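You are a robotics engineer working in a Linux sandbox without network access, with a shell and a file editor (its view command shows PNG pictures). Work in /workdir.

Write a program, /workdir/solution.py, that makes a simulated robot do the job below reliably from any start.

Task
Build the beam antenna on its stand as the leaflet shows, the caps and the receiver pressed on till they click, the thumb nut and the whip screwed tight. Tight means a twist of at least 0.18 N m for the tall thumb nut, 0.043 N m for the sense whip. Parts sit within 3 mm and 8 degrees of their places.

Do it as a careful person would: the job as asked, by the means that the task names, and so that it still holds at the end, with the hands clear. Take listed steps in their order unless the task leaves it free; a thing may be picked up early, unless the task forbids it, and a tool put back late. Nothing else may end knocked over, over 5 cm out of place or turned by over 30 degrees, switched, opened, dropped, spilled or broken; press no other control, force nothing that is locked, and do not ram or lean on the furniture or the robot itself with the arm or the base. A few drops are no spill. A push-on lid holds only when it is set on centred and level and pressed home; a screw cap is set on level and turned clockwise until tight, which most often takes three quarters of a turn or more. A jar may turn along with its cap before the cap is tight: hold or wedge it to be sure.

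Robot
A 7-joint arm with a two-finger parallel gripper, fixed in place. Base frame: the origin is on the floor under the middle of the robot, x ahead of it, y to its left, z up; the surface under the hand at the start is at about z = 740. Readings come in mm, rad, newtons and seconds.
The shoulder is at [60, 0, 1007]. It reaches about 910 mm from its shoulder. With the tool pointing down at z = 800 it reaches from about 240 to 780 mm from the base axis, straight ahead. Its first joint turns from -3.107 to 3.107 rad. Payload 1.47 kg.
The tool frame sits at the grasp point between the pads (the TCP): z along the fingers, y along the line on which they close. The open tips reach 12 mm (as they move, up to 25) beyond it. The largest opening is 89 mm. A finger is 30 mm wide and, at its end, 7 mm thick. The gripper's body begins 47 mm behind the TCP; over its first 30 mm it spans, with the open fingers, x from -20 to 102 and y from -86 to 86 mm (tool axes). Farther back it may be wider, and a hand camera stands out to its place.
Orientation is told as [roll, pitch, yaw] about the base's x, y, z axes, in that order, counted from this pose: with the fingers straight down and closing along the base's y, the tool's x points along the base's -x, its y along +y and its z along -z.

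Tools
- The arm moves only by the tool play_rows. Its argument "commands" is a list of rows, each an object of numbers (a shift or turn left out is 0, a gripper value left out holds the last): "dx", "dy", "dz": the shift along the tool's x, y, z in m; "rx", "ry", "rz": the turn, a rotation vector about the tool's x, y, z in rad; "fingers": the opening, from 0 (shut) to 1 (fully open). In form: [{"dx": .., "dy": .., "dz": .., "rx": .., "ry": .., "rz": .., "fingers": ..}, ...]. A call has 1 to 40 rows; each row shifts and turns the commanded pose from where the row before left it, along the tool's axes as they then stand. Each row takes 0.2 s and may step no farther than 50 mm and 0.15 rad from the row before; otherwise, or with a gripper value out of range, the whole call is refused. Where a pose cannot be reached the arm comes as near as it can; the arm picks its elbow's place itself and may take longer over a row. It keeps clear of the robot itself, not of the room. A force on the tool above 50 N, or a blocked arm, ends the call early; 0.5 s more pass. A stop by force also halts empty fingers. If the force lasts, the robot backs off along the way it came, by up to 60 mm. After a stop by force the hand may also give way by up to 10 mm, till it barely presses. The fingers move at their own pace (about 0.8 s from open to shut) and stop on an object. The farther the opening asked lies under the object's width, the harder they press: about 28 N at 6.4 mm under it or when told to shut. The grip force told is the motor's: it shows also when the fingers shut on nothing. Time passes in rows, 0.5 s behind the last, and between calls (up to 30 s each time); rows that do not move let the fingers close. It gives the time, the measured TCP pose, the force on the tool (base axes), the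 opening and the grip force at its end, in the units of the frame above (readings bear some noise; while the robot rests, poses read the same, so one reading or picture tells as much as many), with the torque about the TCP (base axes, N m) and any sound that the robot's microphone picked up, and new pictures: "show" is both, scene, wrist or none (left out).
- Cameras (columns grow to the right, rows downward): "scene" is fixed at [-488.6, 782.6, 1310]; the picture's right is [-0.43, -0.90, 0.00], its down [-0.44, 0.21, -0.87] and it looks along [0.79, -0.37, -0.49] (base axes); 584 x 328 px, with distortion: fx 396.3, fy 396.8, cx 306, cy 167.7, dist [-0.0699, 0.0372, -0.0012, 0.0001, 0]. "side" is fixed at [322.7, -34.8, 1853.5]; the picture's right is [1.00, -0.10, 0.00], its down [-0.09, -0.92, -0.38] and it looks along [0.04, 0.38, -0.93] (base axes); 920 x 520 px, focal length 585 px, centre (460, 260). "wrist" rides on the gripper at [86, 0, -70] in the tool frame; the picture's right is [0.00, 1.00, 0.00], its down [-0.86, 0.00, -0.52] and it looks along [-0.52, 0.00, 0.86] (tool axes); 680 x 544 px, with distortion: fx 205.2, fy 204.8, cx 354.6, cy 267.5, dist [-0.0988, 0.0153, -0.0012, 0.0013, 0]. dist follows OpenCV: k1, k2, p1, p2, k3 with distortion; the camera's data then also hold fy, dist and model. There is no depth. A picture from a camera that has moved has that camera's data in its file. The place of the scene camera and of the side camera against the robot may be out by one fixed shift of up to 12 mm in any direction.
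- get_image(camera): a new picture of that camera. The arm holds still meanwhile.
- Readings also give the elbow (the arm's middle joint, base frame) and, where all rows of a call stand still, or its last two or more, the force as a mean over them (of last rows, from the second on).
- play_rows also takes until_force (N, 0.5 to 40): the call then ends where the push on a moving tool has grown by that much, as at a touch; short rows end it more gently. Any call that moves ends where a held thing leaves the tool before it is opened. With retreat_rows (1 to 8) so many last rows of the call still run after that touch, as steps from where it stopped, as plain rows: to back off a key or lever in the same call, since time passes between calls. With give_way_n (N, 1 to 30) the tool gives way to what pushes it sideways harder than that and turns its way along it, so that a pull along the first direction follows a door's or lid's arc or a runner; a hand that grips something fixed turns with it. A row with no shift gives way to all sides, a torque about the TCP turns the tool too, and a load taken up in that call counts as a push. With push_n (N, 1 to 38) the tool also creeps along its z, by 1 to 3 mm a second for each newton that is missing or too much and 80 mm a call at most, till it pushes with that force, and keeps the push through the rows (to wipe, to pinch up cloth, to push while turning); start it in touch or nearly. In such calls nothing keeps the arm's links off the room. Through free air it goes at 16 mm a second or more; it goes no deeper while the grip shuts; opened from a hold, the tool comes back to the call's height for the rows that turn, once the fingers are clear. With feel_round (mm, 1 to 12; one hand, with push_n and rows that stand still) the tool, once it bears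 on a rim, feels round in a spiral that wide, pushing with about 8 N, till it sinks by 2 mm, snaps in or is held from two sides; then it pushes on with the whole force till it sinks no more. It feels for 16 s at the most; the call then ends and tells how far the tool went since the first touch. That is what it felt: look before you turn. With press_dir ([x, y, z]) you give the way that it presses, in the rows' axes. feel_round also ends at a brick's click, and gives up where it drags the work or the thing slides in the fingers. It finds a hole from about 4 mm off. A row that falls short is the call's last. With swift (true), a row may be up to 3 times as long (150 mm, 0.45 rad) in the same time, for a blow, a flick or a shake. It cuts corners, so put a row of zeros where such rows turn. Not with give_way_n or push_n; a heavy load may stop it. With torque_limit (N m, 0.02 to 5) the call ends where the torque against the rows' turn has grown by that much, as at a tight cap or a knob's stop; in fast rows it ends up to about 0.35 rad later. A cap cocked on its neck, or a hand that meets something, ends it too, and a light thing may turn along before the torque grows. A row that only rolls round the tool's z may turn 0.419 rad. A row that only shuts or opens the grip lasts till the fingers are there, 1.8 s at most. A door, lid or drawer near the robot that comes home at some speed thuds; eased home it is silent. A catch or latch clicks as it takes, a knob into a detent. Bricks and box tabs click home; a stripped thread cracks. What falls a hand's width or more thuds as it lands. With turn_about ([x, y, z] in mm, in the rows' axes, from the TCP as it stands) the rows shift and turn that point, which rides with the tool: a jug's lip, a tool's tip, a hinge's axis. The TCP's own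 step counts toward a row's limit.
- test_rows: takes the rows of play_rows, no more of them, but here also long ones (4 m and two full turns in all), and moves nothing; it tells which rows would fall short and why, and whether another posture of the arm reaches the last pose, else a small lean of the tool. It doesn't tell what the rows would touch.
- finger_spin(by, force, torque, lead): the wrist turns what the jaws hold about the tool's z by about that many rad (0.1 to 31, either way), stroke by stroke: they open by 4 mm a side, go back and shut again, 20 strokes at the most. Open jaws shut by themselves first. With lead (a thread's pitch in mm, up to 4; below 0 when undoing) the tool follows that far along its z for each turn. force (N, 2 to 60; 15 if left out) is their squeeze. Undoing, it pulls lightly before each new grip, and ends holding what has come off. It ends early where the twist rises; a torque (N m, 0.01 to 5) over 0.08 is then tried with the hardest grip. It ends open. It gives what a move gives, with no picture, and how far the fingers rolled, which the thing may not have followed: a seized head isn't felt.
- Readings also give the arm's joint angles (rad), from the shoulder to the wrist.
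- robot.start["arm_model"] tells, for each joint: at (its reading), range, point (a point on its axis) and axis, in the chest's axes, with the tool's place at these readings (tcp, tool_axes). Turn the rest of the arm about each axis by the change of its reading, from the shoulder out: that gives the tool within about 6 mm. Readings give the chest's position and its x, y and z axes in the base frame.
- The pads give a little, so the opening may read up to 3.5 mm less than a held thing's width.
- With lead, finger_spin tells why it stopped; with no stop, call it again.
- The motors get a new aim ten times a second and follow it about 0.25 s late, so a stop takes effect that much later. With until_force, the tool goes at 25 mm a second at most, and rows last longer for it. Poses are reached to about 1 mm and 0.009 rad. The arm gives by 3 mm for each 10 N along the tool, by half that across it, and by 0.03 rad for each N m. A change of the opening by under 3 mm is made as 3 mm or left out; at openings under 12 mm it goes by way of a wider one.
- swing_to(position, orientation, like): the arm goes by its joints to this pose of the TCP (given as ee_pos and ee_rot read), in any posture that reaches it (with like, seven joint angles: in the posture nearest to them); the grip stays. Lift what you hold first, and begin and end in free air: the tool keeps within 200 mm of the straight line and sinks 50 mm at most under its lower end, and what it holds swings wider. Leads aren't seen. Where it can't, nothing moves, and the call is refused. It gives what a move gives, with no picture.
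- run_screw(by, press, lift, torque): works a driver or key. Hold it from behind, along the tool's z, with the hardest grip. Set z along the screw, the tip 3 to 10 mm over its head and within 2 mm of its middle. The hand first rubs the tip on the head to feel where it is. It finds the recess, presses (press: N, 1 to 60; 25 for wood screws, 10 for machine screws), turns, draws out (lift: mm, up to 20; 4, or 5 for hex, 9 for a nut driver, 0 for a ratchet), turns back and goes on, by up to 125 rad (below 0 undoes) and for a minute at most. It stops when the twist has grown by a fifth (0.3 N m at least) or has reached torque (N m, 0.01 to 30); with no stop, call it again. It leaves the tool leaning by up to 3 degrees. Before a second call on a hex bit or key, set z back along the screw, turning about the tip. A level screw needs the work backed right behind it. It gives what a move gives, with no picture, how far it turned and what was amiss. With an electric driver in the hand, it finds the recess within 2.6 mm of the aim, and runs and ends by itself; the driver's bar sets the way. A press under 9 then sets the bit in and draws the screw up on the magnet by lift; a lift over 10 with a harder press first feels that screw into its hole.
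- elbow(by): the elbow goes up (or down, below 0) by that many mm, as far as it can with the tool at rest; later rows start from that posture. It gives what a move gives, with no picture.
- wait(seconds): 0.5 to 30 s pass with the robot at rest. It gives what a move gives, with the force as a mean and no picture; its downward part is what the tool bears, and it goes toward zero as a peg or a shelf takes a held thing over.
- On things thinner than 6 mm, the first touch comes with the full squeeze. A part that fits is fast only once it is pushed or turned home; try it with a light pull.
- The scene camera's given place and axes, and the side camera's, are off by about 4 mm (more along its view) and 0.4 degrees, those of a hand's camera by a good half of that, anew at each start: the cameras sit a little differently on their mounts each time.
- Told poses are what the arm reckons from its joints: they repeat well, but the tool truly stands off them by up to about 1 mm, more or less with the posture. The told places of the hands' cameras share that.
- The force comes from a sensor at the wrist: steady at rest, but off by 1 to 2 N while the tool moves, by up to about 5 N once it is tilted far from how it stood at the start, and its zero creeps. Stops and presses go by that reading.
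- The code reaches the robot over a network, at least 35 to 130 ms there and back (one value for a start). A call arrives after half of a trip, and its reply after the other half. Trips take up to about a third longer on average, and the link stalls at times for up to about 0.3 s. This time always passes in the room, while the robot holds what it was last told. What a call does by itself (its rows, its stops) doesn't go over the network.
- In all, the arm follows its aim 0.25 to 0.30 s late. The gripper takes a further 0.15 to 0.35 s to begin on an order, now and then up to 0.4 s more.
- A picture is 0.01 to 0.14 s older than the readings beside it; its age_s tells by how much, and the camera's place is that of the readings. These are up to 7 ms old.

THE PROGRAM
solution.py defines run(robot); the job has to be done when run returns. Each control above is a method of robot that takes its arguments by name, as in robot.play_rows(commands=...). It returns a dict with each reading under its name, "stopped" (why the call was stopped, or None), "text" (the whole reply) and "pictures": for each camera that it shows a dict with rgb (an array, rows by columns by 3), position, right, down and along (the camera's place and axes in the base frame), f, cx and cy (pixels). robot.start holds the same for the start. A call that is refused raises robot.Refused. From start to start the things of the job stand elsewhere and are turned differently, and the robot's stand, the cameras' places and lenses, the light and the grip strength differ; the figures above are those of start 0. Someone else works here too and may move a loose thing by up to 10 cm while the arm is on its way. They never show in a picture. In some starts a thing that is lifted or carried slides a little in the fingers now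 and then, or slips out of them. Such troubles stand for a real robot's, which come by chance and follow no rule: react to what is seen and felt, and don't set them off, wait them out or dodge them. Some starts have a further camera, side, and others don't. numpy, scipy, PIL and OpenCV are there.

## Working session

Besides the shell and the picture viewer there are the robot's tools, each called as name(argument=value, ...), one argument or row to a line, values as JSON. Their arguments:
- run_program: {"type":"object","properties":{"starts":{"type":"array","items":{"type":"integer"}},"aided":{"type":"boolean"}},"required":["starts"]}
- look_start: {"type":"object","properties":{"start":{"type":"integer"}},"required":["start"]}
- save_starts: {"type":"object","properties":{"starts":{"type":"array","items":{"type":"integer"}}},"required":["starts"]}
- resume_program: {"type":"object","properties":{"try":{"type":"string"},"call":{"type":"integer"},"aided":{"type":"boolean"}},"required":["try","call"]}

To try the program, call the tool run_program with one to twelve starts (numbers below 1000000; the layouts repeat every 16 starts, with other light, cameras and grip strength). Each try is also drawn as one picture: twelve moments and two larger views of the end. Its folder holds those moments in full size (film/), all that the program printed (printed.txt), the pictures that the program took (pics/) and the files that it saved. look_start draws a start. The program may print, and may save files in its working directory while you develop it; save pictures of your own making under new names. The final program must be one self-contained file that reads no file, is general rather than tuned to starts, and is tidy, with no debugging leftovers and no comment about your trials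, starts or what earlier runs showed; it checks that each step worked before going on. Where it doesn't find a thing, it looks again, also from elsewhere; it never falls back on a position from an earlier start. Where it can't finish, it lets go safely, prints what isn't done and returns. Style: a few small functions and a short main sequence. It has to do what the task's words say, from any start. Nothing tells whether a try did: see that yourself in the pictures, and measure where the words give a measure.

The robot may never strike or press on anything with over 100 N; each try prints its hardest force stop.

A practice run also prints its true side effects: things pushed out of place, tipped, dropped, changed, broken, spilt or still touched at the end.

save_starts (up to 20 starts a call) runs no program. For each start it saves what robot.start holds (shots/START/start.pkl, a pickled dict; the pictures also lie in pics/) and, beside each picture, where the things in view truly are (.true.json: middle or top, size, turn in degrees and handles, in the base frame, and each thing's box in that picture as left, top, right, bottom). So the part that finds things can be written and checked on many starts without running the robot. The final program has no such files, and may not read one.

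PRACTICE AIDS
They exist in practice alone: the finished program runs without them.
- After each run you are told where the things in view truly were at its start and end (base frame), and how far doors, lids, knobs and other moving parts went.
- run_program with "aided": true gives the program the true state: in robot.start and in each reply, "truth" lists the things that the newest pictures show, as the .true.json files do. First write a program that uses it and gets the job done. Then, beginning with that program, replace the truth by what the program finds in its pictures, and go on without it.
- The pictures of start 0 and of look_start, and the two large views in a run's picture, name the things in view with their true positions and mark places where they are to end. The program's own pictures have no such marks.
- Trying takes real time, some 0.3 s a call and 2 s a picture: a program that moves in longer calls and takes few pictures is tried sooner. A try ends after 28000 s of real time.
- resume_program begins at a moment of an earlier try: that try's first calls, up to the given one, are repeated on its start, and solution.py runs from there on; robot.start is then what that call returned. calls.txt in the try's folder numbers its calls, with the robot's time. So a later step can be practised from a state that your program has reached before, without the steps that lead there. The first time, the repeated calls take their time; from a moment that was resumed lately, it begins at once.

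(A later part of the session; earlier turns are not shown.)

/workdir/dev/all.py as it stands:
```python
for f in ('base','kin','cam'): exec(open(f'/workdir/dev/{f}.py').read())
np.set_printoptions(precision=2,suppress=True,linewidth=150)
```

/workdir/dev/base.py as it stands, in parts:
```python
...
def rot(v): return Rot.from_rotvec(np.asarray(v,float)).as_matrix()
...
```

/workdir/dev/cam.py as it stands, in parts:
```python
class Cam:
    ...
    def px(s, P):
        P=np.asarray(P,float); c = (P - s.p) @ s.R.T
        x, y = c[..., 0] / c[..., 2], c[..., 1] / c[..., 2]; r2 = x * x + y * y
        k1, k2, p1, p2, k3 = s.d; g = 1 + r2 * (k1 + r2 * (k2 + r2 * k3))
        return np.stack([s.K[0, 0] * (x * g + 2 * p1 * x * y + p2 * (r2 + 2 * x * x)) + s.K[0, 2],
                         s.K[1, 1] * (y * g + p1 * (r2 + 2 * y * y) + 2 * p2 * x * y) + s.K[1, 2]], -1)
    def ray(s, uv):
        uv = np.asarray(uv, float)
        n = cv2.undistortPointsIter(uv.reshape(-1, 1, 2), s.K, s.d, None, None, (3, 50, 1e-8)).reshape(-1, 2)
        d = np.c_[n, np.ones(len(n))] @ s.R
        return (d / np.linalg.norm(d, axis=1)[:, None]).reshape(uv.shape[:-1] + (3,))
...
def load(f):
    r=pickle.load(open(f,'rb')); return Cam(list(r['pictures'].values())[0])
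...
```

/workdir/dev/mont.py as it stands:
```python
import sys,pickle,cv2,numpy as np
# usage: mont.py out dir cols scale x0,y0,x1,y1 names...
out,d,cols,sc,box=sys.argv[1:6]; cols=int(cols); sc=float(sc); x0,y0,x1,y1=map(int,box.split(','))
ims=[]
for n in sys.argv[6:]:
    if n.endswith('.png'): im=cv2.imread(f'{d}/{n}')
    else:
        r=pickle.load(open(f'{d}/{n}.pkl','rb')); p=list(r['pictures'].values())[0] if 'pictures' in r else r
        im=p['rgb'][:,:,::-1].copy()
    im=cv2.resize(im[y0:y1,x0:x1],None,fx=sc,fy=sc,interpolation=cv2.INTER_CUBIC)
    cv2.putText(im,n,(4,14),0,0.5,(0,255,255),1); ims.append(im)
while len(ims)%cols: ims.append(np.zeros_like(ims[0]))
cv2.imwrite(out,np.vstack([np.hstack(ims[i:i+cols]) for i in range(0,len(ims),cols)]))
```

```bash
cd /workdir; d=$(ls -d runs/*/ | tail -1); echo $d; grep -v '^move' $d/printed.txt | cut -c1-200
```

```text
runs/004_start1/
swing [468.  39. 900.] [-0.4  0.3  0.1] [ 0.      0.002  -0.0016] None [-0.4, 0.0, 0.0] [0.058, 0.503, 0.009, 1.599, 0.044, 1.791, 0.063] 5.1
swing [533.3 -15.8 900. ] [-0.2  0.2  0.4] [0.0007 0.0016 0.0039] None [0.0, -0.4, -0.3] [0.234, 0.162, 0.038, 2.157, -0.869, 1.105, -0.955] 9.0
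swing [533.3  93.8 900. ] [ 0.  -0.1  0. ] [ 0.0024  0.0018 -0.0032] None [0.3, -0.3, -0.2] [0.01, 0.122, -0.098, 2.224, 0.969, 0.991, 1.023] 14.4
swing [523.6 -63.8 900. ] [0.3 0.5 0.7] [-0.002  -0.001   0.0021] None [-0.2, 0.1, 0.4] [-0.075, 0.075, 0.059, 2.173, -0.387, 0.925, -1.347] 19.9
swing [523.6   3.9 900. ] [-0.6  0.2  0.2] [ 0.004   0.0035 -0.0038] None [0.1, -0.5, -0.1] [0.332, 0.255, 0.009, 2.037, -0.777, 1.29, -0.831] 24.0
no ik rec0
no ik rec90
swing [539.8 486.2 900. ] [ 0.1 -0.8  0. ] [ 0.0009 -0.0028  0.0006] None [0.0, -0.2, 0.0] [1.037, 0.792, -0.038, 1.232, -0.787, 1.21, -1.281] 29.3
swing [483.  584.6 900. ] [0.3 0.6 1.1] [-0.002   0.0037  0.0016] None [-0.1, 0.1, 0.1] [0.817, 0.632, 0.065, 1.564, 0.934, 0.541, 1.703] 36.7
swing [483. 438. 900.] [0.1 0.1 0.1] [-0.      0.002   0.0038] None [0.3, 0.1, 0.1] [0.778, 0.529, 0.03, 1.515, -0.016, 1.1, -0.761] 43.8
swing [347.4 131.  900. ] [ 0.4 -0.6  0.4] [0.0037 0.001  0.0002] None [0.1, -0.1, 0.2] [0.267, 0.175, 0.007, 2.077, 0.188, 1.621, 0.213] 48.6
swing [436.1  56.5 900. ] [0.4 0.1 0.4] [ 0.0018  0.0011 -0.0004] None [0.1, -0.3, 0.0] [0.374, -0.014, 0.152, 2.358, -0.745, 1.22, -0.801] 53.2
swing [409.9 205.5 900. ] [-0.4 -0.2 -0.1] [-0.0007 -0.0016 -0.0017] None [-0.3, -0.1, -0.2] [0.19, -0.096, 0.002, 2.473, 0.941, 1.004, 0.96] 58.6
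swing [242.4 363.  900. ] [-0.2  0.2 -0.3] [-0.0015 -0.007   0.005 ] None [0.1, 0.4, -0.1] [0.78, 0.258, 0.037, 1.988, 0.508, 1.473, 0.611] 62.4
swing [282.3 306.  900. ] [-0.1 -0.   0.1] [ 0.0052 -0.0003  0.0005] None [0.1, 0.0, 0.3] [1.019, 0.38, 0.012, 1.784, -0.133, 1.714, -0.157] 67.0
swing [359.6 341.3 900. ] [-0.   0.3 -0.4] [-0.0038  0.0004 -0.0039] None [0.4, 0.0, 0.0] [1.119, 0.052, 0.035, 2.306, -0.946, 1.002, -0.995] 71.6
swing [246.4 384.7 900. ] [-0.3  0.3 -0.1] [ 0.001  -0.0015  0.0006] None [-0.3, 0.1, 0.3] [0.789, 0.164, -0.002, 2.136, 0.709, 1.285, 0.789] 77.3
no ik jig0
swing [554.  329.1 900. ] [ 0.   0.2 -0.1] [0.004  0.     0.0018] None [0.0, 0.0, -0.2] [0.819, 1.005, -0.061, 0.78, -0.445, 1.85, -0.815] 82.9
swing [270.4 295.  900. ] [-0.6 -0.4  0.1] [ 0.      0.001  -0.0036] None [-0.3, 0.0, 0.3] [0.703, 0.185, -0.042, 2.079, 0.442, 1.518, 0.492] 88.5
swing [346.  192.2 900. ] [ 0.1 -0.6  0.1] [ 0.      0.     -0.0002] None [-0.1, -0.2, 0.2] [0.646, -0.18, 0.077, 2.421, -0.234, 1.114, -0.724] 93.0
swing [273.4 160.  900. ] [0.3 0.  0.1] [ 0.0015 -0.001  -0.005 ] None [0.3, 0.2, 0.3] [0.424, -0.012, -0.028, 2.313, 0.269, 1.552, 0.295] 97.8
swing [340.  -19.4 900. ] [-0.2 -0.4  0.2] [ 0.002  -0.0022 -0.0038] None [-0.1, 0.4, 0.1] [-0.522, -0.269, -0.037, 2.611, 0.637, 1.312, 0.686] 102.0
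swing [ 412.5 -281.   900. ] [0.1 0.1 0.4] [-0.      0.002   0.0036] None [-0.7, 0.2, -0.1] [-0.469, 0.422, -0.058, 1.693, -0.267, 1.56, -0.456] 106.5
swing [435.4 228.  900. ] [-0.2 -1.   0.2] [ 0.     -0.001   0.0016] None [-0.3, 0.3, 0.0] [0.37, 0.536, 0.026, 1.555, 0.257, 1.752, 0.349] 112.2
```

```bash
cd /workdir; python3 dev/mont.py /tmp/v.png runs/004_start1 3 1.8 190,20,520,340 st0 st100 stlow sttop rec150 rec-90 rectop jig90 cap
```

```text
(no output)
```

View /tmp/v.png

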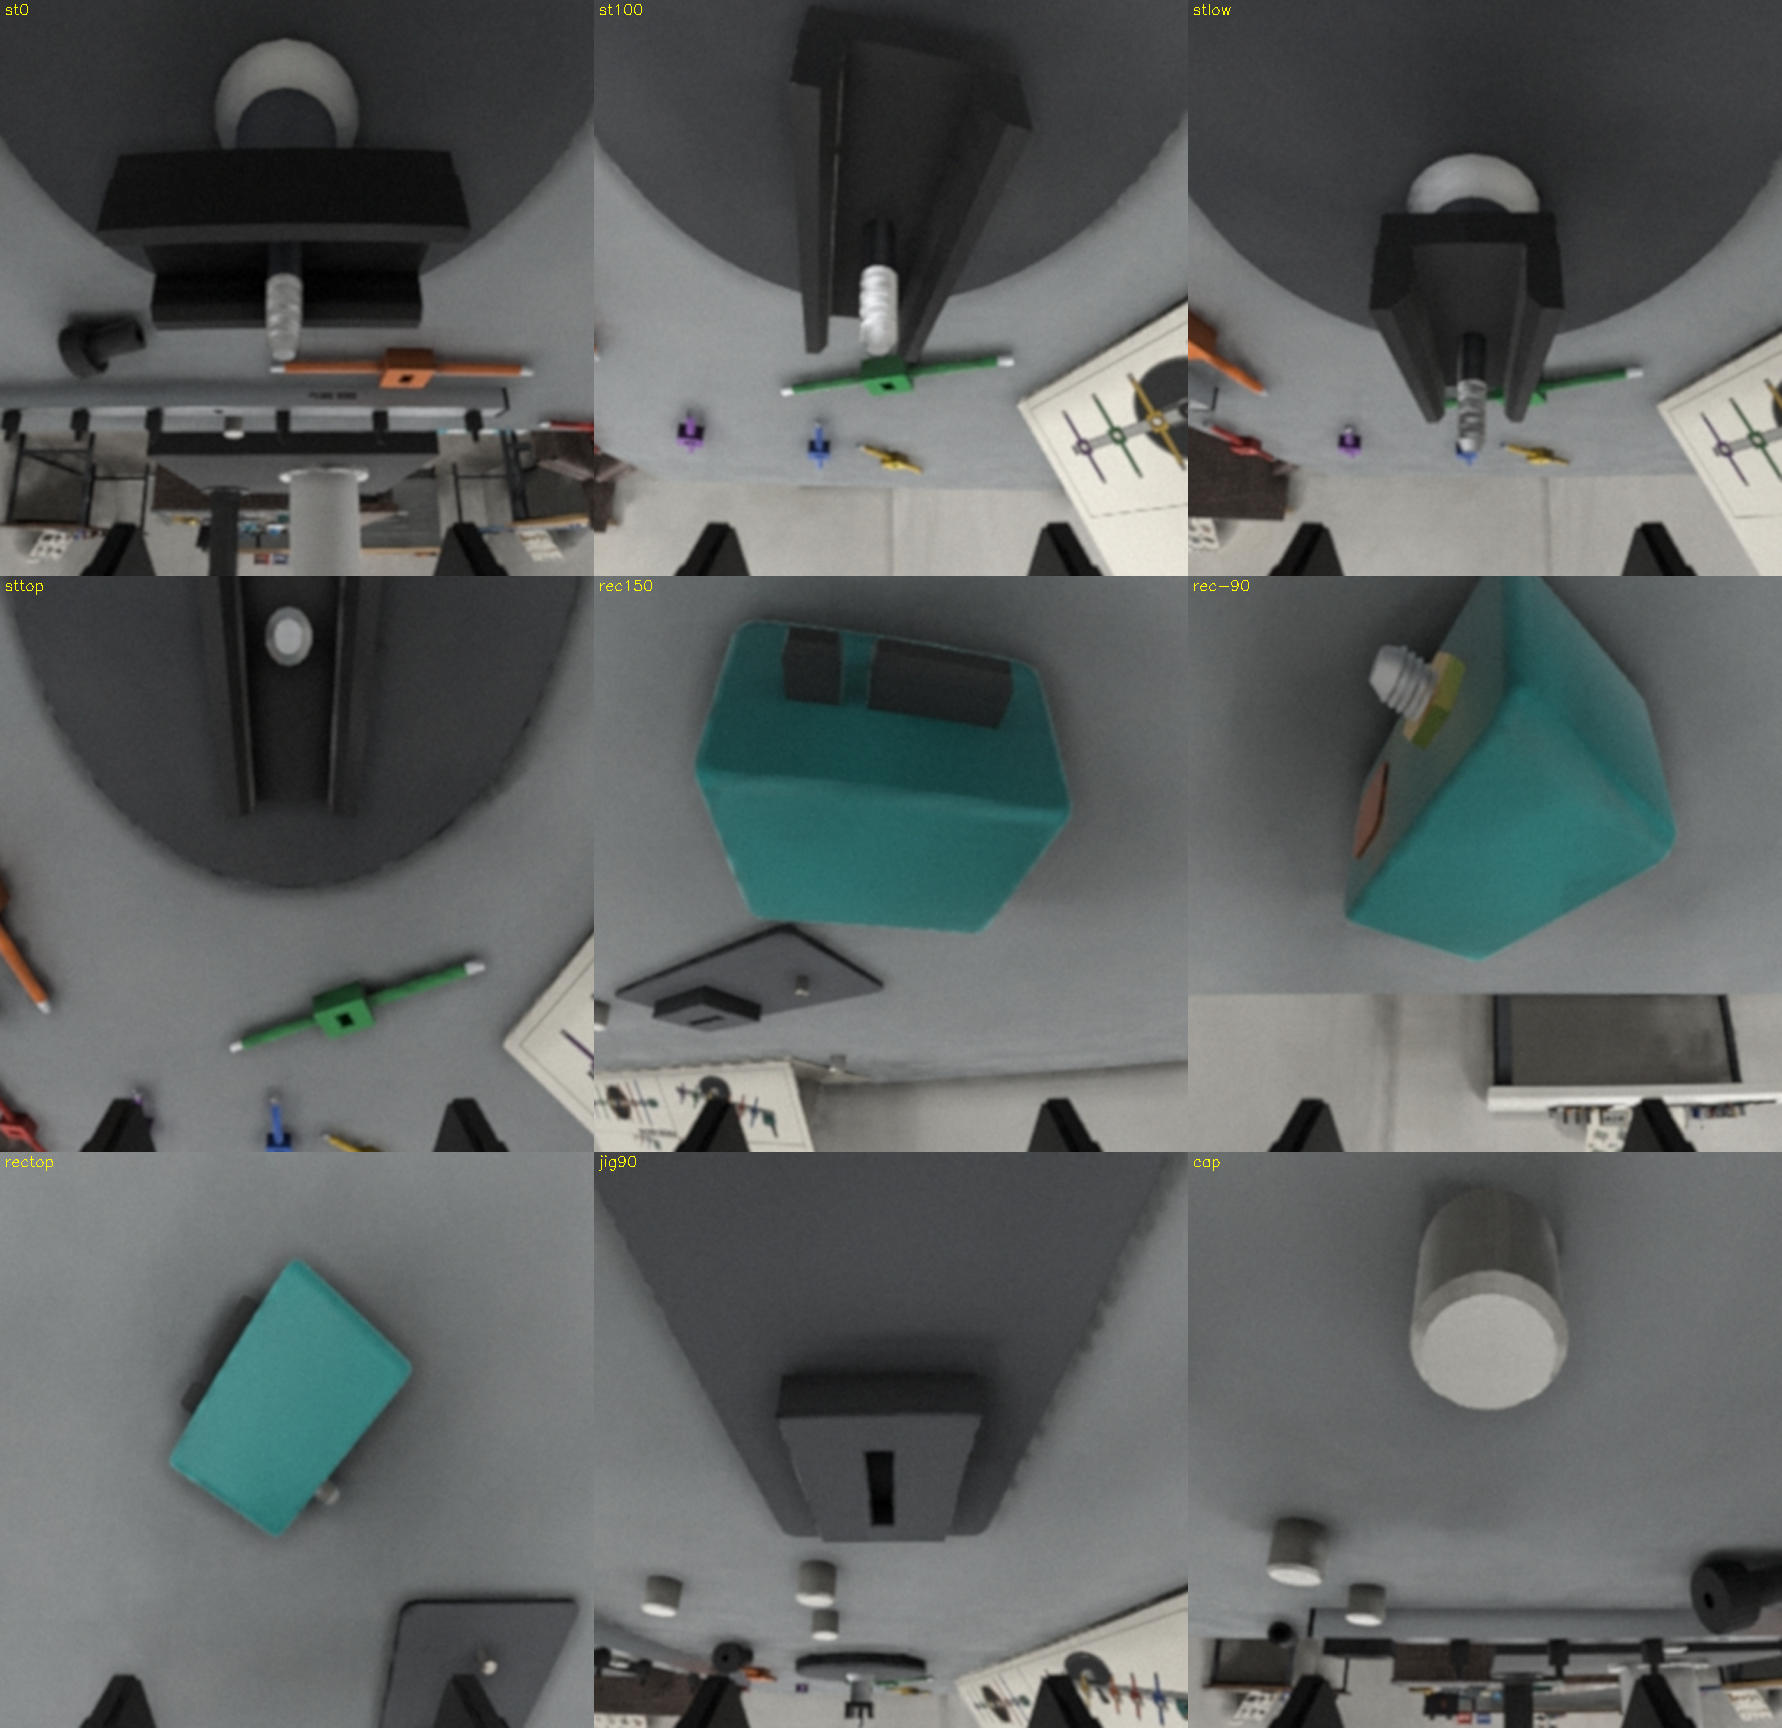

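```bash
cd /workdir; python3 dev/mont.py /tmp/v.png runs/004_start1 4 1.5 200,30,500,290 nut0 nut100 nut-80 el whip0 whip70 whip159 whip-21 sock socktop post post2
```

```text
(no output)
```

View /tmp/v.png

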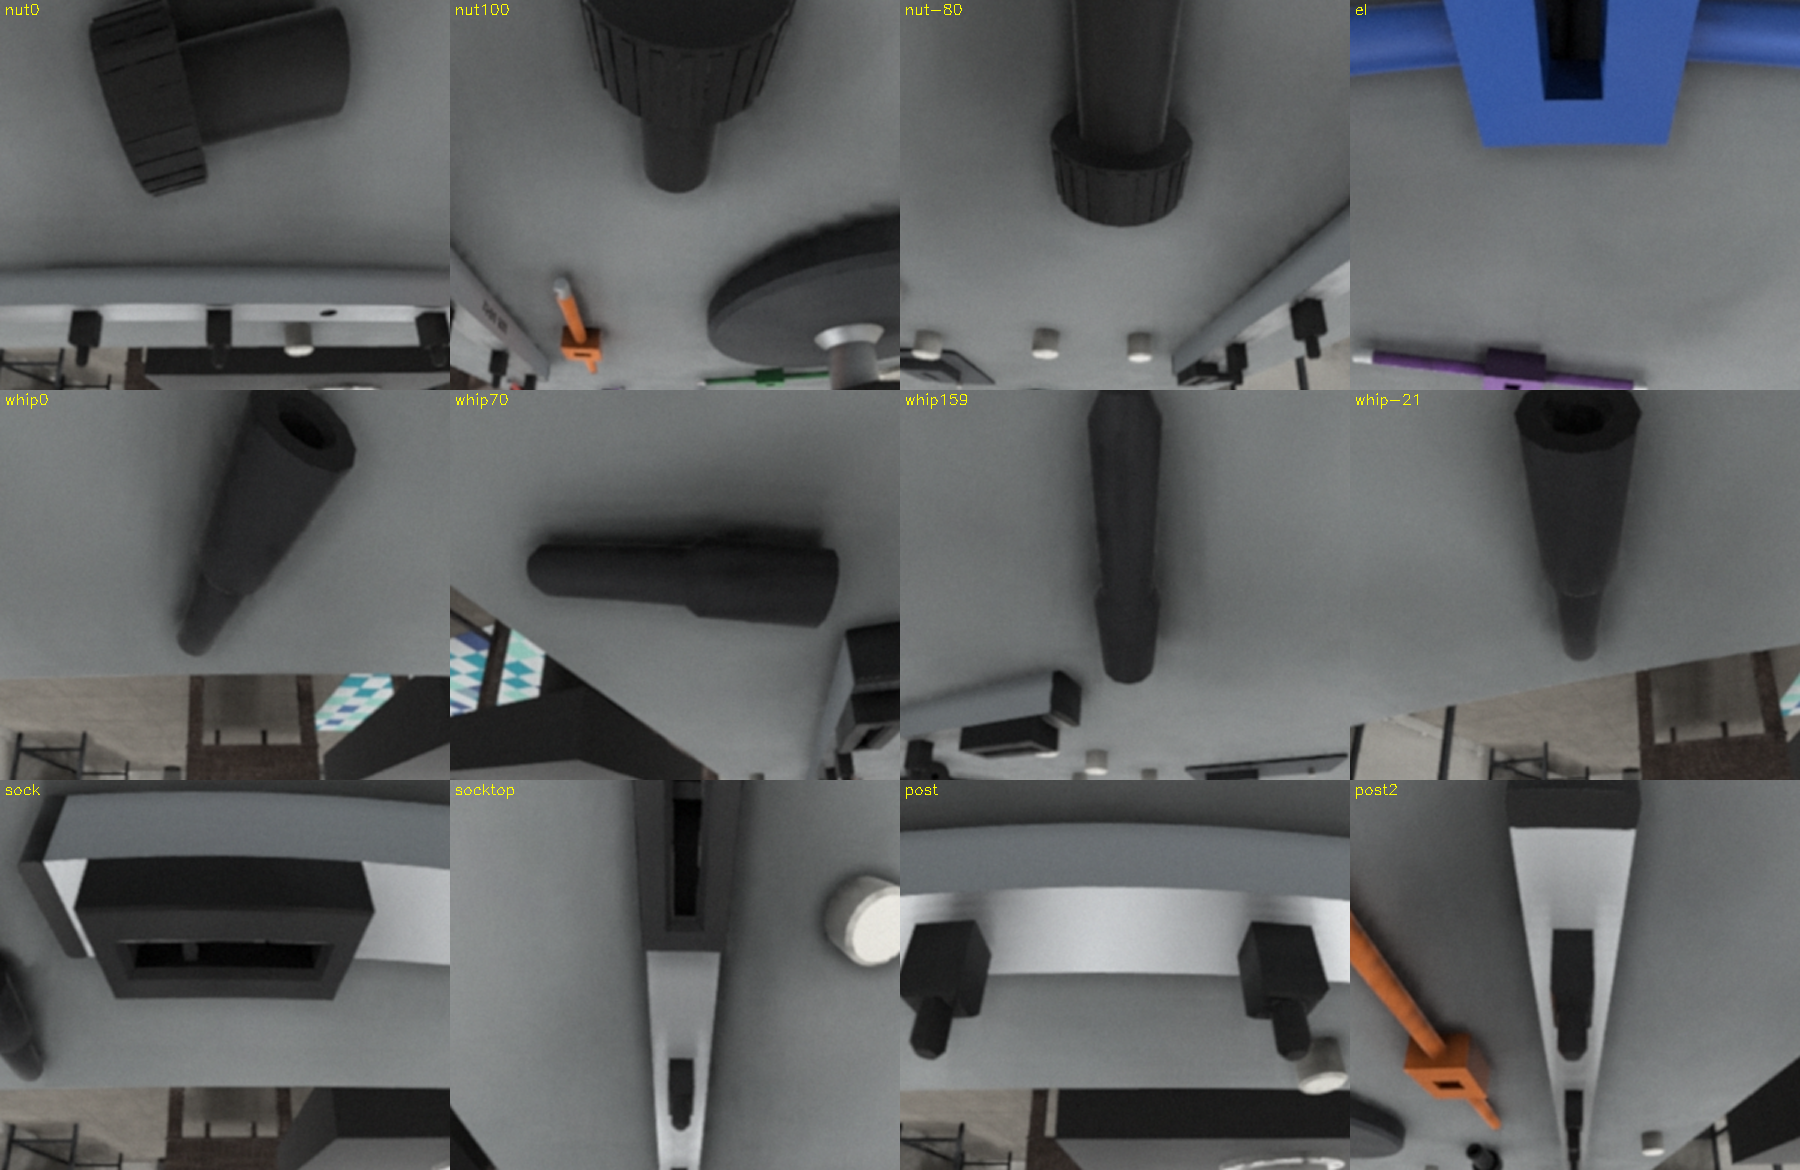

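```bash
cd /workdir
cat > dev/fitv.py <<'E'
from scipy.spatial import ConvexHull
class Solid:
    def __init__(s, V, colour):
        s.V = np.asarray(V, float); s.colour = np.ones(3) * colour
        h = ConvexHull(s.V); eq = h.equations
        s.planes = np.unique(eq.round(5), axis=0)
        E = [(*np.delete(h.simplices[f], k), f, g) for f in range(len(eq)) for k, g in enumerate(h.neighbors[f])
             if f < g and eq[f, :3] @ eq[g, :3] < 0.9999]
        s.E = np.array(E); s.a, s.b = s.V[s.E[:, 0]], s.V[s.E[:, 1]]
        s.n1, s.n2 = eq[s.E[:, 2], :3], eq[s.E[:, 3], :3]
        s.sharp = (s.n1 * s.n2).sum(1) < 0.85
def boxV(x0, x1, y0, y1, z0, z1): return np.array([(x, y, z) for x in (x0, x1) for y in (y0, y1) for z in (z0, z1)],float)
def latheV(prof, x=0, y=0, n=20):
    t = np.arange(n) * 2 * np.pi / n
    return np.vstack([np.c_[x + r * np.cos(t), y + r * np.sin(t), np.full(n, z)] for r, z in prof])
def pose(p, R=np.eye(3)):
    T = np.eye(4); T[:3, :3] = R; T[:3, 3] = p; return T
def app(T, P): return np.asarray(P,float) @ T[:3, :3].T + T[:3, 3]
def cast(scene, o, D):
    """depth and expected colour along rays"""
    depth = np.where(D[:, 2] < -1e-3, (740 - o[2]) / np.minimum(D[:, 2], -1e-3), 1e4) + 3; col = np.ones((len(D), 3))
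    for solids, T in scene:
        lo = T[:3, :3].T @ (o - T[:3, 3]); lD = D @ T[:3, :3]
        for s in solids:
            den = lD @ s.planes[:, :3].T; t = -(s.planes[:, :3] @ lo + s.planes[:, 3]) / np.where(den == 0, 1e-9, den)
            tin = np.where(den < 0, t, -1e9); k = tin.argmax(1); tin = tin.max(1)
            hit = (tin < np.where(den >= 0, t, 1e9).min(1)) & (tin > 0) & (tin < depth)
            depth[hit] = tin[hit]
            col[hit] = s.colour * (0.5 + 0.5 * np.clip(s.planes[k[hit], :3] @ T[2, :3], -0.3, 1))[:, None]
    return depth, col
def edge_samples(solids, T, cam, scene, gap=2.5):
    lo = T[:3, :3].T @ (cam.p - T[:3, 3]); ids = []; P = []; D = []
    for i, s in enumerate(solids):
        f1, f2 = ((lo - s.a) * s.n1).sum(1) > 0, ((lo - s.a) * s.n2).sum(1) > 0
        for e in np.nonzero((f1 != f2) | (f1 & f2 & s.sharp))[0]:
            d = s.b[e] - s.a[e]; L = np.linalg.norm(d)
            n = int(np.clip(L * 205 / np.linalg.norm(lo - (s.a[e] + s.b[e]) / 2) / gap + 0.5, 1, 40))
            for t in (np.arange(n) + 0.5) / n: ids.append((i, s.E[e, 0], s.E[e, 1], t)); P.append(s.a[e] + t * d); D.append(d / L)
    ids, P, D = np.array(ids), np.array(P), np.array(D)
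    W = app(T, P); c=(W - cam.p) @ cam.R.T
    ok = (c[:,2] > 10) & (np.hypot(c[:,0],c[:,1])<1.9*c[:,2])
    uv = cam.px(W); ok &= (uv[:, 0] > 8) & (uv[:, 0] < 672) & (uv[:, 1] > 8) & (uv[:, 1] < 410)
    ids, P, D, W, uv = ids[ok], P[ok], D[ok], W[ok], uv[ok]
    if not len(P): return ids,P,uv,uv,W
    tg = cam.px(W + 0.1 * D @ T[:3, :3].T) - uv; nrm = tg[:, ::-1] * [1, -1] / (np.linalg.norm(tg, axis=1)[:, None] + 1e-9)
    dist = np.linalg.norm(W - cam.p, axis=1)
    dep, _ = cast(scene, cam.p, (W - cam.p) / dist[:, None])
    step = cast(scene, cam.p, cam.ray(uv + 1.0 * nrm))[1] - cast(scene, cam.p, cam.ray(uv - 1.0 * nrm))[1]
    ok = (dep > dist - 0.5) & (np.linalg.norm(step, axis=1) > 0.15)
    return ids[ok], P[ok], uv[ok], nrm[ok], step[ok]
def measure(cam, uv, nrm, step, reach):
    if not hasattr(cam, 'im'):
        im = cam.rgb.astype(np.float32); cam.im = im / 125
    s = np.arange(-reach - 1.5, reach + 1.6, 0.5)
    prof = 0
    for w in (-0.8, 0, 0.8):
        q = (uv[:, None] + s[:, None] * nrm[:, None] + w * nrm[:, None, ::-1] * [1, -1]).astype(np.float32)
        prof = prof + cv2.remap(cam.im, q[..., 0], q[..., 1], cv2.INTER_CUBIC) / 3
    size = np.linalg.norm(step, axis=1)
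    prof = (prof * (step / size[:, None])[:, None]).sum(2)
    g = prof[:, 4:] - prof[:, :-4]; s = s[2:-2]
    k = (g * (1 - 0.4 * (s / (reach + 0.5)) ** 2))[:, 1:-1].argmax(1) + 1; i = np.arange(len(k))
    a, b, c = g[i, k - 1], g[i, k], g[i, k + 1]
    off = s[k] + 0.25 * np.clip((a - c) / np.minimum(a - 2 * b + c, -1e-6), -2, 2)
    return off, np.clip(b / 0.3, 0, 1) * (b > 0.12 * size)
def overlay(cam, items, scene, sc=3, box=None, reach=2):
    im = cv2.resize(cam.rgb[:, :, ::-1].copy(), None, fx=sc, fy=sc, interpolation=cv2.INTER_CUBIC); U=[]
    for solids, T in items:
        ids, P, uv, nrm, step = edge_samples(solids, T, cam, scene); U.append(uv)
        for u in uv: cv2.circle(im, tuple(((u + 0.5) * sc - 0.5).round().astype(int)), 1, (0, 255, 255), -1)
    if box is None:
        c=np.vstack(U); c=np.clip((c.min(0)+c.max(0))/2,[70,70],[610,470]).astype(int); box=(c[0]-70,c[1]-70,c[0]+70,c[1]+70)
    return im[box[1] * sc:box[3] * sc, box[0] * sc:box[2] * sc]
def grid(ims, cols, f='/tmp/v.png'):
    h=max(i.shape[0] for i in ims); w=max(i.shape[1] for i in ims)
    ims=[cv2.copyMakeBorder(i,0,h-i.shape[0],0,w-i.shape[1],0) for i in ims]
    while len(ims) % cols: ims.append(np.zeros_like(ims[0]))
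    cv2.imwrite(f, np.vstack([np.hstack(ims[i:i + cols]) for i in range(0, len(ims), cols)]))
def ortho(cam, o, ex, ey, xr, yr, sc=6, tick=10):
    X,Y=np.meshgrid(np.arange(xr[0],xr[1],1/sc),np.arange(yr[1],yr[0],-1/sc))
    uv=cam.px(np.array(o)+X[...,None]*np.array(ex)+Y[...,None]*np.array(ey)).astype(np.float32)
    im=cv2.remap(cam.rgb[:,:,::-1].copy(),uv[...,0],uv[...,1],cv2.INTER_CUBIC)
    im=(255*(im/255.)**0.6).astype(np.uint8)
    for x in range(int(np.ceil(xr[0]/tick))*tick,int(xr[1]),tick):
        im[::4,int((x-xr[0])*sc)]=(0,255,255); cv2.putText(im,str(x),(int((x-xr[0])*sc)+2,10),0,0.35,(0,0,255),1)
    for y in range(int(np.ceil((yr[0]+.5)/tick))*tick,int(yr[1]),tick):
        im[int((yr[1]-y)*sc),::4]=(0,255,255); cv2.putText(im,str(y),(0,int((yr[1]-y)*sc)-2),0,0.35,(0,0,255),1)
    return im
E
sed -i "s/'cam')/'cam','fitv')/" dev/all.py
cat > /tmp/t.py <<'E'
exec(open('dev/all.py').read())
L=lambda n: load(f'runs/004_start1/{n}.pkl'); M=lambda n: load(f'runs/003_start1/{n}.pkl')
a=np.radians(-91); ex=np.array([np.cos(a),np.sin(a),0]); ey=np.array([-np.sin(a),np.cos(a),0]); ez=np.array([0,0,1.])
ims=[ortho(M(n),[343,107,755.5],ex,ey,r,(-20,20),7) for n,r in (('boom0',(-230,-10)),('boom2',(-110,110)),('boom4',(10,230)))]
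r1=np.hstack([ortho(L('st0'),[523.6,39,740],[0,1,0],ez,(-40,40),(20,90),7),ortho(L('stlow'),[523.6,39+30,740],[1,0,0],ez,(-30,30),(20,90),7),ortho(L('post'),[343,107,740],ex,ez,(-100,-20),(-10,60),7)])
grid(ims+[r1],1)
E
python3 /tmp/t.py
```

```text
(no output)
```

View /tmp/v.png

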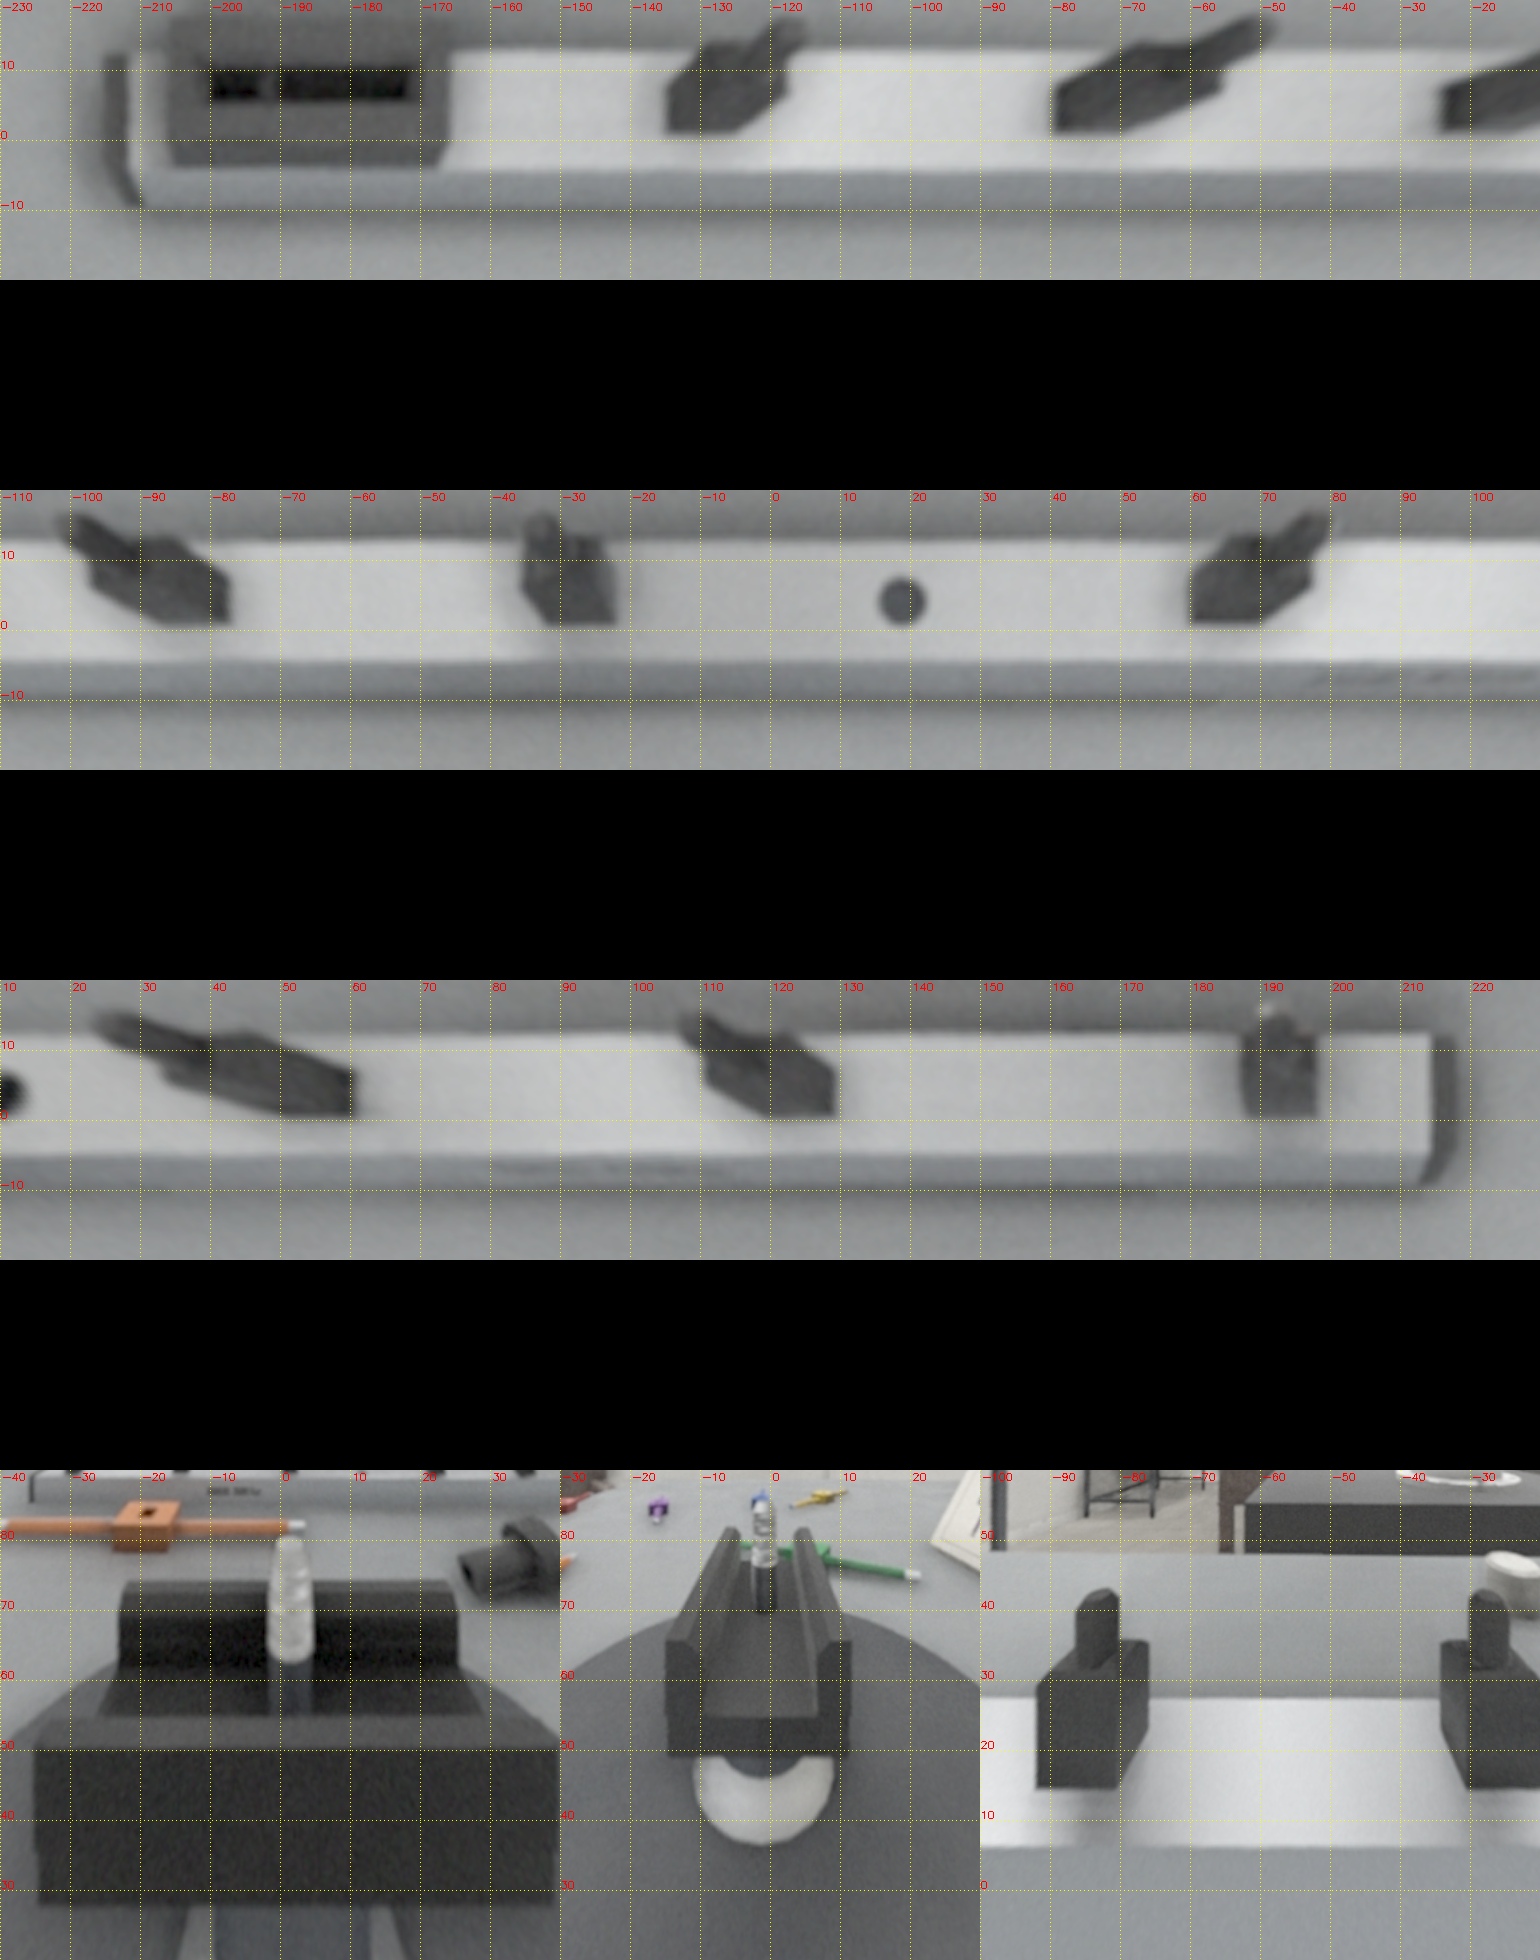

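```bash
cd /workdir; cat > dev/ba.py <<'E'
exec(open('/workdir/dev/all.py').read())
import copy, json, scipy.sparse as sp
DK=0.33
def m_boom(d):
    w,h=d['bw'],d['bh']
    S=[(boxV(d['x0']+d['ce'],d['x1']-d['ce'],-w,w,0,h),1.5),(boxV(d['x0'],d['x0']+d['ce'],-w,w,0,h),DK),(boxV(d['x1']-d['ce'],d['x1'],-w,w,0,h),DK),
       (latheV([(d['hr'],h-1),(d['hr'],h+.02)]),DK),(boxV(d['sx']-d['sl'],d['sx']+d['sl'],-d['sw'],d['sw'],h,d['sh']),0.45),
       (boxV(d['sx2']-d['ol'],d['sx2']+d['ol'],-d['ow'],d['ow'],h,d['sh']+.02),0.05)]
    for i in range(6):
        x=d[f'p{i}']
        S+=[(boxV(x-d['pl'],x+d['pl'],-d['pw'],d['pw'],h,d['ph']),DK),(latheV([(d['nr'],d['ph']),(d['nr'],d['nh']-1.2),(d['nr']-1,d['nh'])],x),DK)]
    return S
def m_el(d,L,col):
    a,b,h=d['ea'],d['eb'],d['eh']; P=np.array([[1,0,0],[0,0,-1],[0,1,0.]])
    rod=lambda y0,y1,r: latheV([(r,y0),(r,y1)])@P+[0,0,d['ez']]
    return [(boxV(-a,a,-b,b,0,h),col),(boxV(-d['esl'],d['esl'],-d['esw'],d['esw'],1,h+.02),np.array(col)*0.2),(rod(-L/2+5,L/2-5,d['er']),col)]
def m_cap(d): return [(latheV([(d['cr'],0),(d['cr'],d['ch']-d['cc']),(d['ct'],d['ch'])]),1.6)]
def m_stand(d):
    L,wo,wi=d['tl'],d['two'],d['twi']
    S=[(latheV([(d['br'],0),(d['br'],d['bz']-2),(d['br']-2,d['bz'])],n=48),0.55),(boxV(-L,L,-wo,wo,d['z0'],d['z1']),DK),
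       (latheV([(d['sr'],d['z1']),(d['sr'],d['z3'])]),DK),(latheV([(d['sr'],d['z3']),(d['sr'],d['z4']-1.5),(d['sr']-1,d['z4'])]),2.0),
       (latheV([(d['kr'],d['bz']),(d['mr'],d['kz'])]),1.4),(latheV([(d['mr'],d['bz']),(d['mr'],d['z0'])]),0.7)]
    for s in (1,-1): S.append((np.array([(x,s*y,z) for x in (-L,L) for y,z in ((wi,d['z1']),(wo,d['z1']),(wo,d['z2']),(wi+2.5,d['z2']),(wi,d['z2']-2.5))]),DK))
    return S
def m_nut(d): return [(latheV([(d['ur'],0),(d['ur'],d['uz'])]),DK),(latheV([(d['uR'],d['uz']),(d['uR'],d['uh'])]),DK)]
def m_whip(d): return [(latheV([(d['w0'],0),(d['w1'],d['wz']),(d['w2'],d['wz2'])]),DK),(latheV([(d['w2'],d['wz2']),(d['w3'],d['wh']-3),(d['w4'],d['wh'])]),DK)]
def m_rec(d):
    a,b,h,c=d['ra'],d['rb'],d['rh'],d['rc']
    V=np.array([(sx*x,sy*y,z) for sx in (1,-1) for sy in (1,-1) for x,y in ((a,b-c),(a-c,b)) for z in (0,h)])
    return [(V,(0.4,1.05,1.02)),(boxV(d['b0'],d['b1'],-d['bt'],d['bt'],-d['bd'],0),DK),(boxV(d['b2'],d['b3'],-d['bt'],d['bt'],-d['bd'],0),DK),
            (latheV([(d['qr'],h),(d['qr'],d['qh']-1.3),(d['qr']-1,d['qh'])],d['qx'],d['qy']),1.8),(latheV([(d['xr'],h),(d['xr'],d['xh'])],d['qx'],d['qy']),(1.3,1.1,0.5))]
def m_jig(d):
    return [(boxV(-d['ja'],d['ja'],-d['jb'],d['jb'],0,d['jh']),0.6)]
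D0=dict(bw=8,bh=16,x0=-234,x1=198,ce=3,hr=3.4,sx=-204,sx2=-204,sl=20,sw=8,sh=25,ol=14,ow=2.2,p0=-146,p1=-96,p2=-46,p3=44,p4=106,p5=176,pl=5,pw=3,ph=29,nr=2.5,nh=38,
 ea=11,eb=11,eh=14,ez=7,esl=5.4,esw=3.4,er=3.5,cr=8,ch=15,cc=1.5,ct=6.5,
 tl=30,two=13,twi=8.3,br=66,bz=11,z0=42,z1=48,z2=59,z3=63,z4=78,sr=3,kr=14,mr=10,kz=18,
 ur=7.5,uz=24,uR=12.5,uh=35,w0=7.5,w1=6.8,wz=23,wz2=26,w2=5.5,w3=4.8,w4=3,wh=58,
 ra=22,rb=16,rh=27,rc=1.2,b0=-14,b1=-7,b2=-4,b3=14,bt=2,bd=7,qr=3,qh=35,qx=-10,qy=0,xr=5,xh=29,ja=60,jb=30,jh=4)
COL=dict(blue=(176,(0.45,0.72,1.4)),red=(164,(1.5,0.45,0.42)),orange=(154,(1.7,0.9,0.45)),yellow=(148,(1.65,1.4,0.4)),green=(142,(0.42,0.98,0.45)),purple=(136,(0.88,0.48,1.2)))
Rz=lambda deg: rot([0,0,np.radians(deg)]); Ry=lambda deg: rot([0,np.radians(deg),0]); Rx=lambda deg: rot([np.radians(deg),0,0])
def remount(c,m):
    c2=copy.copy(c); c2.p=c.p+c.R.T@m[:3]; c2.R=rot(m[3:]/100)@c.R; return c2
def nudge(T,v): return pose(T[:3,3]+v[:3],rot(v[3:]/100)@T[:3,:3])
def ba(cams,objs,d,m,free,reach,vs=0.3,V=None,extra=[]):
    # objs: name-> [builder, T, sigma(6)]
    V=np.zeros((len(cams),6)) if V is None else V
    names=list(objs); built={n:[Solid(*s) for s in objs[n][0](d)] for n in names}
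    scene=[(built[n],objs[n][1]) for n in names]
    no=6+6*len(names); N=no+len(free)+6*len(cams)
    base={n:objs[n][0](d) for n in names}
    dV={}
    for n in names:
        for k in free:
            b=objs[n][0]({**d,k:d[k]+0.01}); dd=[(x[0]-y[0])/0.01 for x,y in zip(b,base[n])]
            if any(np.abs(x).max()>0 for x in dd): dV[n,k]=dd
    H=np.zeros((N,N)); g=np.zeros(N); res={n:[] for n in names}
    for ci,c0 in enumerate(cams):
        c=remount(c0,m+V[ci])
        for oi,n in enumerate(names):
            T=objs[n][1]
            if np.linalg.norm(T[:3,3]-c.p)>(500 if n=='boom' else 330): continue
            ids,P,uv,nrm,step=edge_samples(built[n],T,c,scene+extra)
            if len(P):
                ok=(uv[:,1]<300)&(np.linalg.norm(app(T,P)-c.p,axis=1)<330); ids,P,uv,nrm,step=ids[ok],P[ok],uv[ok],nrm[ok],step[ok]
            if len(P)<5: continue
            off,w=measure(c,uv,nrm,step,reach); c0.im=c.im
            w=w/(1+(off/(0.25*reach))**2); res[n]+=list(off[w>0.05])
            J=np.zeros((len(P),N)); W=app(T,P); f=lambda uv2:((uv2-uv)*nrm).sum(1)/0.01
            for k in range(6):
                e=np.eye(6)[k]*0.01
                J[:,k]=J[:,no+len(free)+6*ci+k]=f(remount(c0,m+V[ci]+e).px(W)); J[:,6+6*oi+k]=f(c.px(app(nudge(T,e),P)))
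            for ki,k in enumerate(free):
                if (n,k) in dV:
                    dP=np.array([dV[n,k][int(i)][int(a)]*(1-t)+dV[n,k][int(i)][int(b)]*t for i,a,b,t in ids])
                    J[:,no+ki]=f(c.px(app(T,P+0.01*dP)))
            w=w/0.6**2; H+=J.T@(J*w[:,None]); g+=J.T@(w*off)
    pr=np.r_[np.ones(6)/3**2,np.concatenate([1/np.array(objs[n][2],float)**2 for n in names]),np.ones(len(free))/0.7**2,np.tile(1/np.array([vs,vs,vs,vs/3,vs/3,vs/3])**2,len(cams))]
    g[no+len(free):]-=pr[no+len(free):]*V.ravel()
    x=np.linalg.solve(H+np.diag(pr),g)
    m+=x[:6]; V+=x[no+len(free):].reshape(-1,6)
    for oi,n in enumerate(names): objs[n][1]=nudge(objs[n][1],x[6+6*oi:12+6*oi])
    for ki,k in enumerate(free): d[k]+=x[no+ki]
    print('m',m,'V',V.std(0),'res',np.median(np.abs(np.concatenate(list(res.values())))).round(2))
    return V
E
cat > /tmp/t.py <<'E'
exec(open('dev/ba.py').read())
L=lambda n: load(f'runs/004_start1/{n}.pkl'); M=lambda n: load(f'runs/003_start1/{n}.pkl')
FIX=[1e-3]*6; PL=[2,2,1e-3,1e-3,1e-3,2]; FR=[2,2,2,3,3,3]
objs={'boom':[m_boom,pose([343-0.3,107-18,740],Rz(-91)),FIX]}
for n,(x,y,a) in dict(blue=(508,-281,180),red=(277,-250,170),orange=(388,-24,-1),yellow=(593,-312,-140),green=(549,-103,-63),purple=(390,-250,-18)).items():
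    objs[n]=[lambda d,n=n:m_el(d,*COL[n]),pose([x,y,740],Rz(a)),FIX]
for i,(x,y) in enumerate([(516,228),(285,91),(390,280),(525,296),(448,282)]): objs[f'cap{i}']=[m_cap,pose([x,y,740]),FIX]
d=dict(D0); m=np.zeros(6)
cams=[M(n) for n in 'ov1 st0 st1 boom0 boom1 boom2 boom3 boom4 nut0'.split()]
for r in (6,6,4,3): ba(cams,objs,d,m,[],r,vs=0.01)
for n in objs: objs[n][2]=PL
allv='st0 st100 st-100 sttop stlow rec150 rec-90 rectop nut0 nut100 nut-80 whip0 whip70 whip159 whip-21 jig90 sock socktop post post2 el cap'.split()
free='x0 x1 sx sx2 p0 p1 p2 p3 p4 p5'.split()
for r in (4,3,2): ba(cams,objs,d,m,free,r,vs=0.01)
cams+=[L(n) for n in allv]
V=None
free+='bw bh ce hr sl sw sh ol ow pl pw ph nr nh ea eb eh ez esl esw er cr ch ct'.split()
for r in (4,3,2,2): V=ba(cams,objs,d,m,free,r,V=V)
print({k:round(d[k],2) for k in free}); print({n:objs[n][1][:3,3].round(1).tolist() for n in objs})
pickle.dump((d,m,V,{n:objs[n][1] for n in objs}),open('dev/ba1.pkl','wb'))
E
time python3 /tmp/t.py
```

```text
m [ 0.62 -1.32  0.24  0.2   0.23  0.05] V [0.   0.01 0.01 0.   0.   0.  ] res 2.99
m [ 0.97 -2.44  0.55  0.42  0.33  0.09] V [0.01 0.   0.01 0.   0.   0.  ] res 2.48
m [ 1.13 -3.11  0.83  0.54  0.37  0.13] V [0.   0.01 0.   0.   0.   0.  ] res 1.71
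m [ 1.18 -3.55  1.06  0.61  0.36  0.13] V [0.   0.01 0.   0.   0.   0.  ] res 1.31
m [ 1.01 -3.87  1.66  0.59  0.28  0.08] V [0.   0.01 0.   0.   0.   0.  ] res 1.34
m [ 0.81 -4.09  2.05  0.56  0.2   0.03] V [0.01 0.   0.   0.   0.   0.  ] res 0.92
m [ 0.66 -4.22  2.25  0.54  0.14 -0.01] V [0. 0. 0. 0. 0. 0.] res 0.59
m [ 0.98 -4.1   2.16  0.44  0.06 -0.14] V [0.17 0.16 0.2  0.08 0.1  0.08] res 1.02
m [ 1.1  -4.21  2.33  0.42  0.03 -0.18] V [0.21 0.18 0.19 0.09 0.11 0.08] res 0.56
m [ 1.08 -4.31  2.47  0.42 -0.01 -0.2 ] V [0.21 0.17 0.18 0.07 0.08 0.07] res 0.39
m [ 1.09 -4.38  2.54  0.43 -0.03 -0.23] V [0.21 0.17 0.19 0.07 0.07 0.07] res 0.34
{'x0': np.float64(-231.88), 'x1': np.float64(199.57), 'sx': np.float64(-204.21), 'sx2': np.float64(-203.02), 'p0': np.float64(-146.63), 'p1': np.float64(-96.96), 'p2': np.float64(-43.97), 'p3': np.float64(43.91), 'p4': np.float64(109.96), 'p5': np.float64(175.91), 'bw': np.float64(8.07), 'bh': np.float64(16.33), 'ce': np.float64(3.44), 'hr': np.float64(3.28), 'sl': np.float64(18.13), 'sw': np.float64(7.92), 'sh': np.float64(25.52), 'ol': np.float64(13.6), 'ow': np.float64(2.07), 'pl': np.float64(4.85), 'pw': np.float64(3.36), 'ph': np.float64(29.35), 'nr': np.float64(2.37), 'nh': np.float64(37.97), 'ea': np.float64(11.04), 'eb': np.float64(13.03), 'eh': np.float64(14.16), 'ez': np.float64(5.56), 'esl': np.float64(5.22), 'esw': np.float64(3.68), 'er': np.float64(4.16), 'cr': np.float64(7.92), 'ch': np.float64(15.17), 'ct': np.float64(7.11)}
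{'boom': [342.9, 90.5, 740.0], 'blue': [508.2, -281.9, 740.0], 'red': [276.6, -250.0, 740.0], 'orange': [387.6, -24.9, 740.0], 'yellow': [593.0, -312.0, 740.0], 'green': [548.3, -103.2, 740.0], 'purple': [389.2, -250.1, 740.0], 'cap0': [516.1, 227.1, 740.0], 'cap1': [285.0, 90.3, 740.0], 'cap2': [390.1, 279.0, 740.0], 'cap3': [524.4, 295.3, 740.0], 'cap4': [448.1, 281.1, 740.0]}
real	0m19.082s
user	0m36.618s
sys	0m0.223s
```

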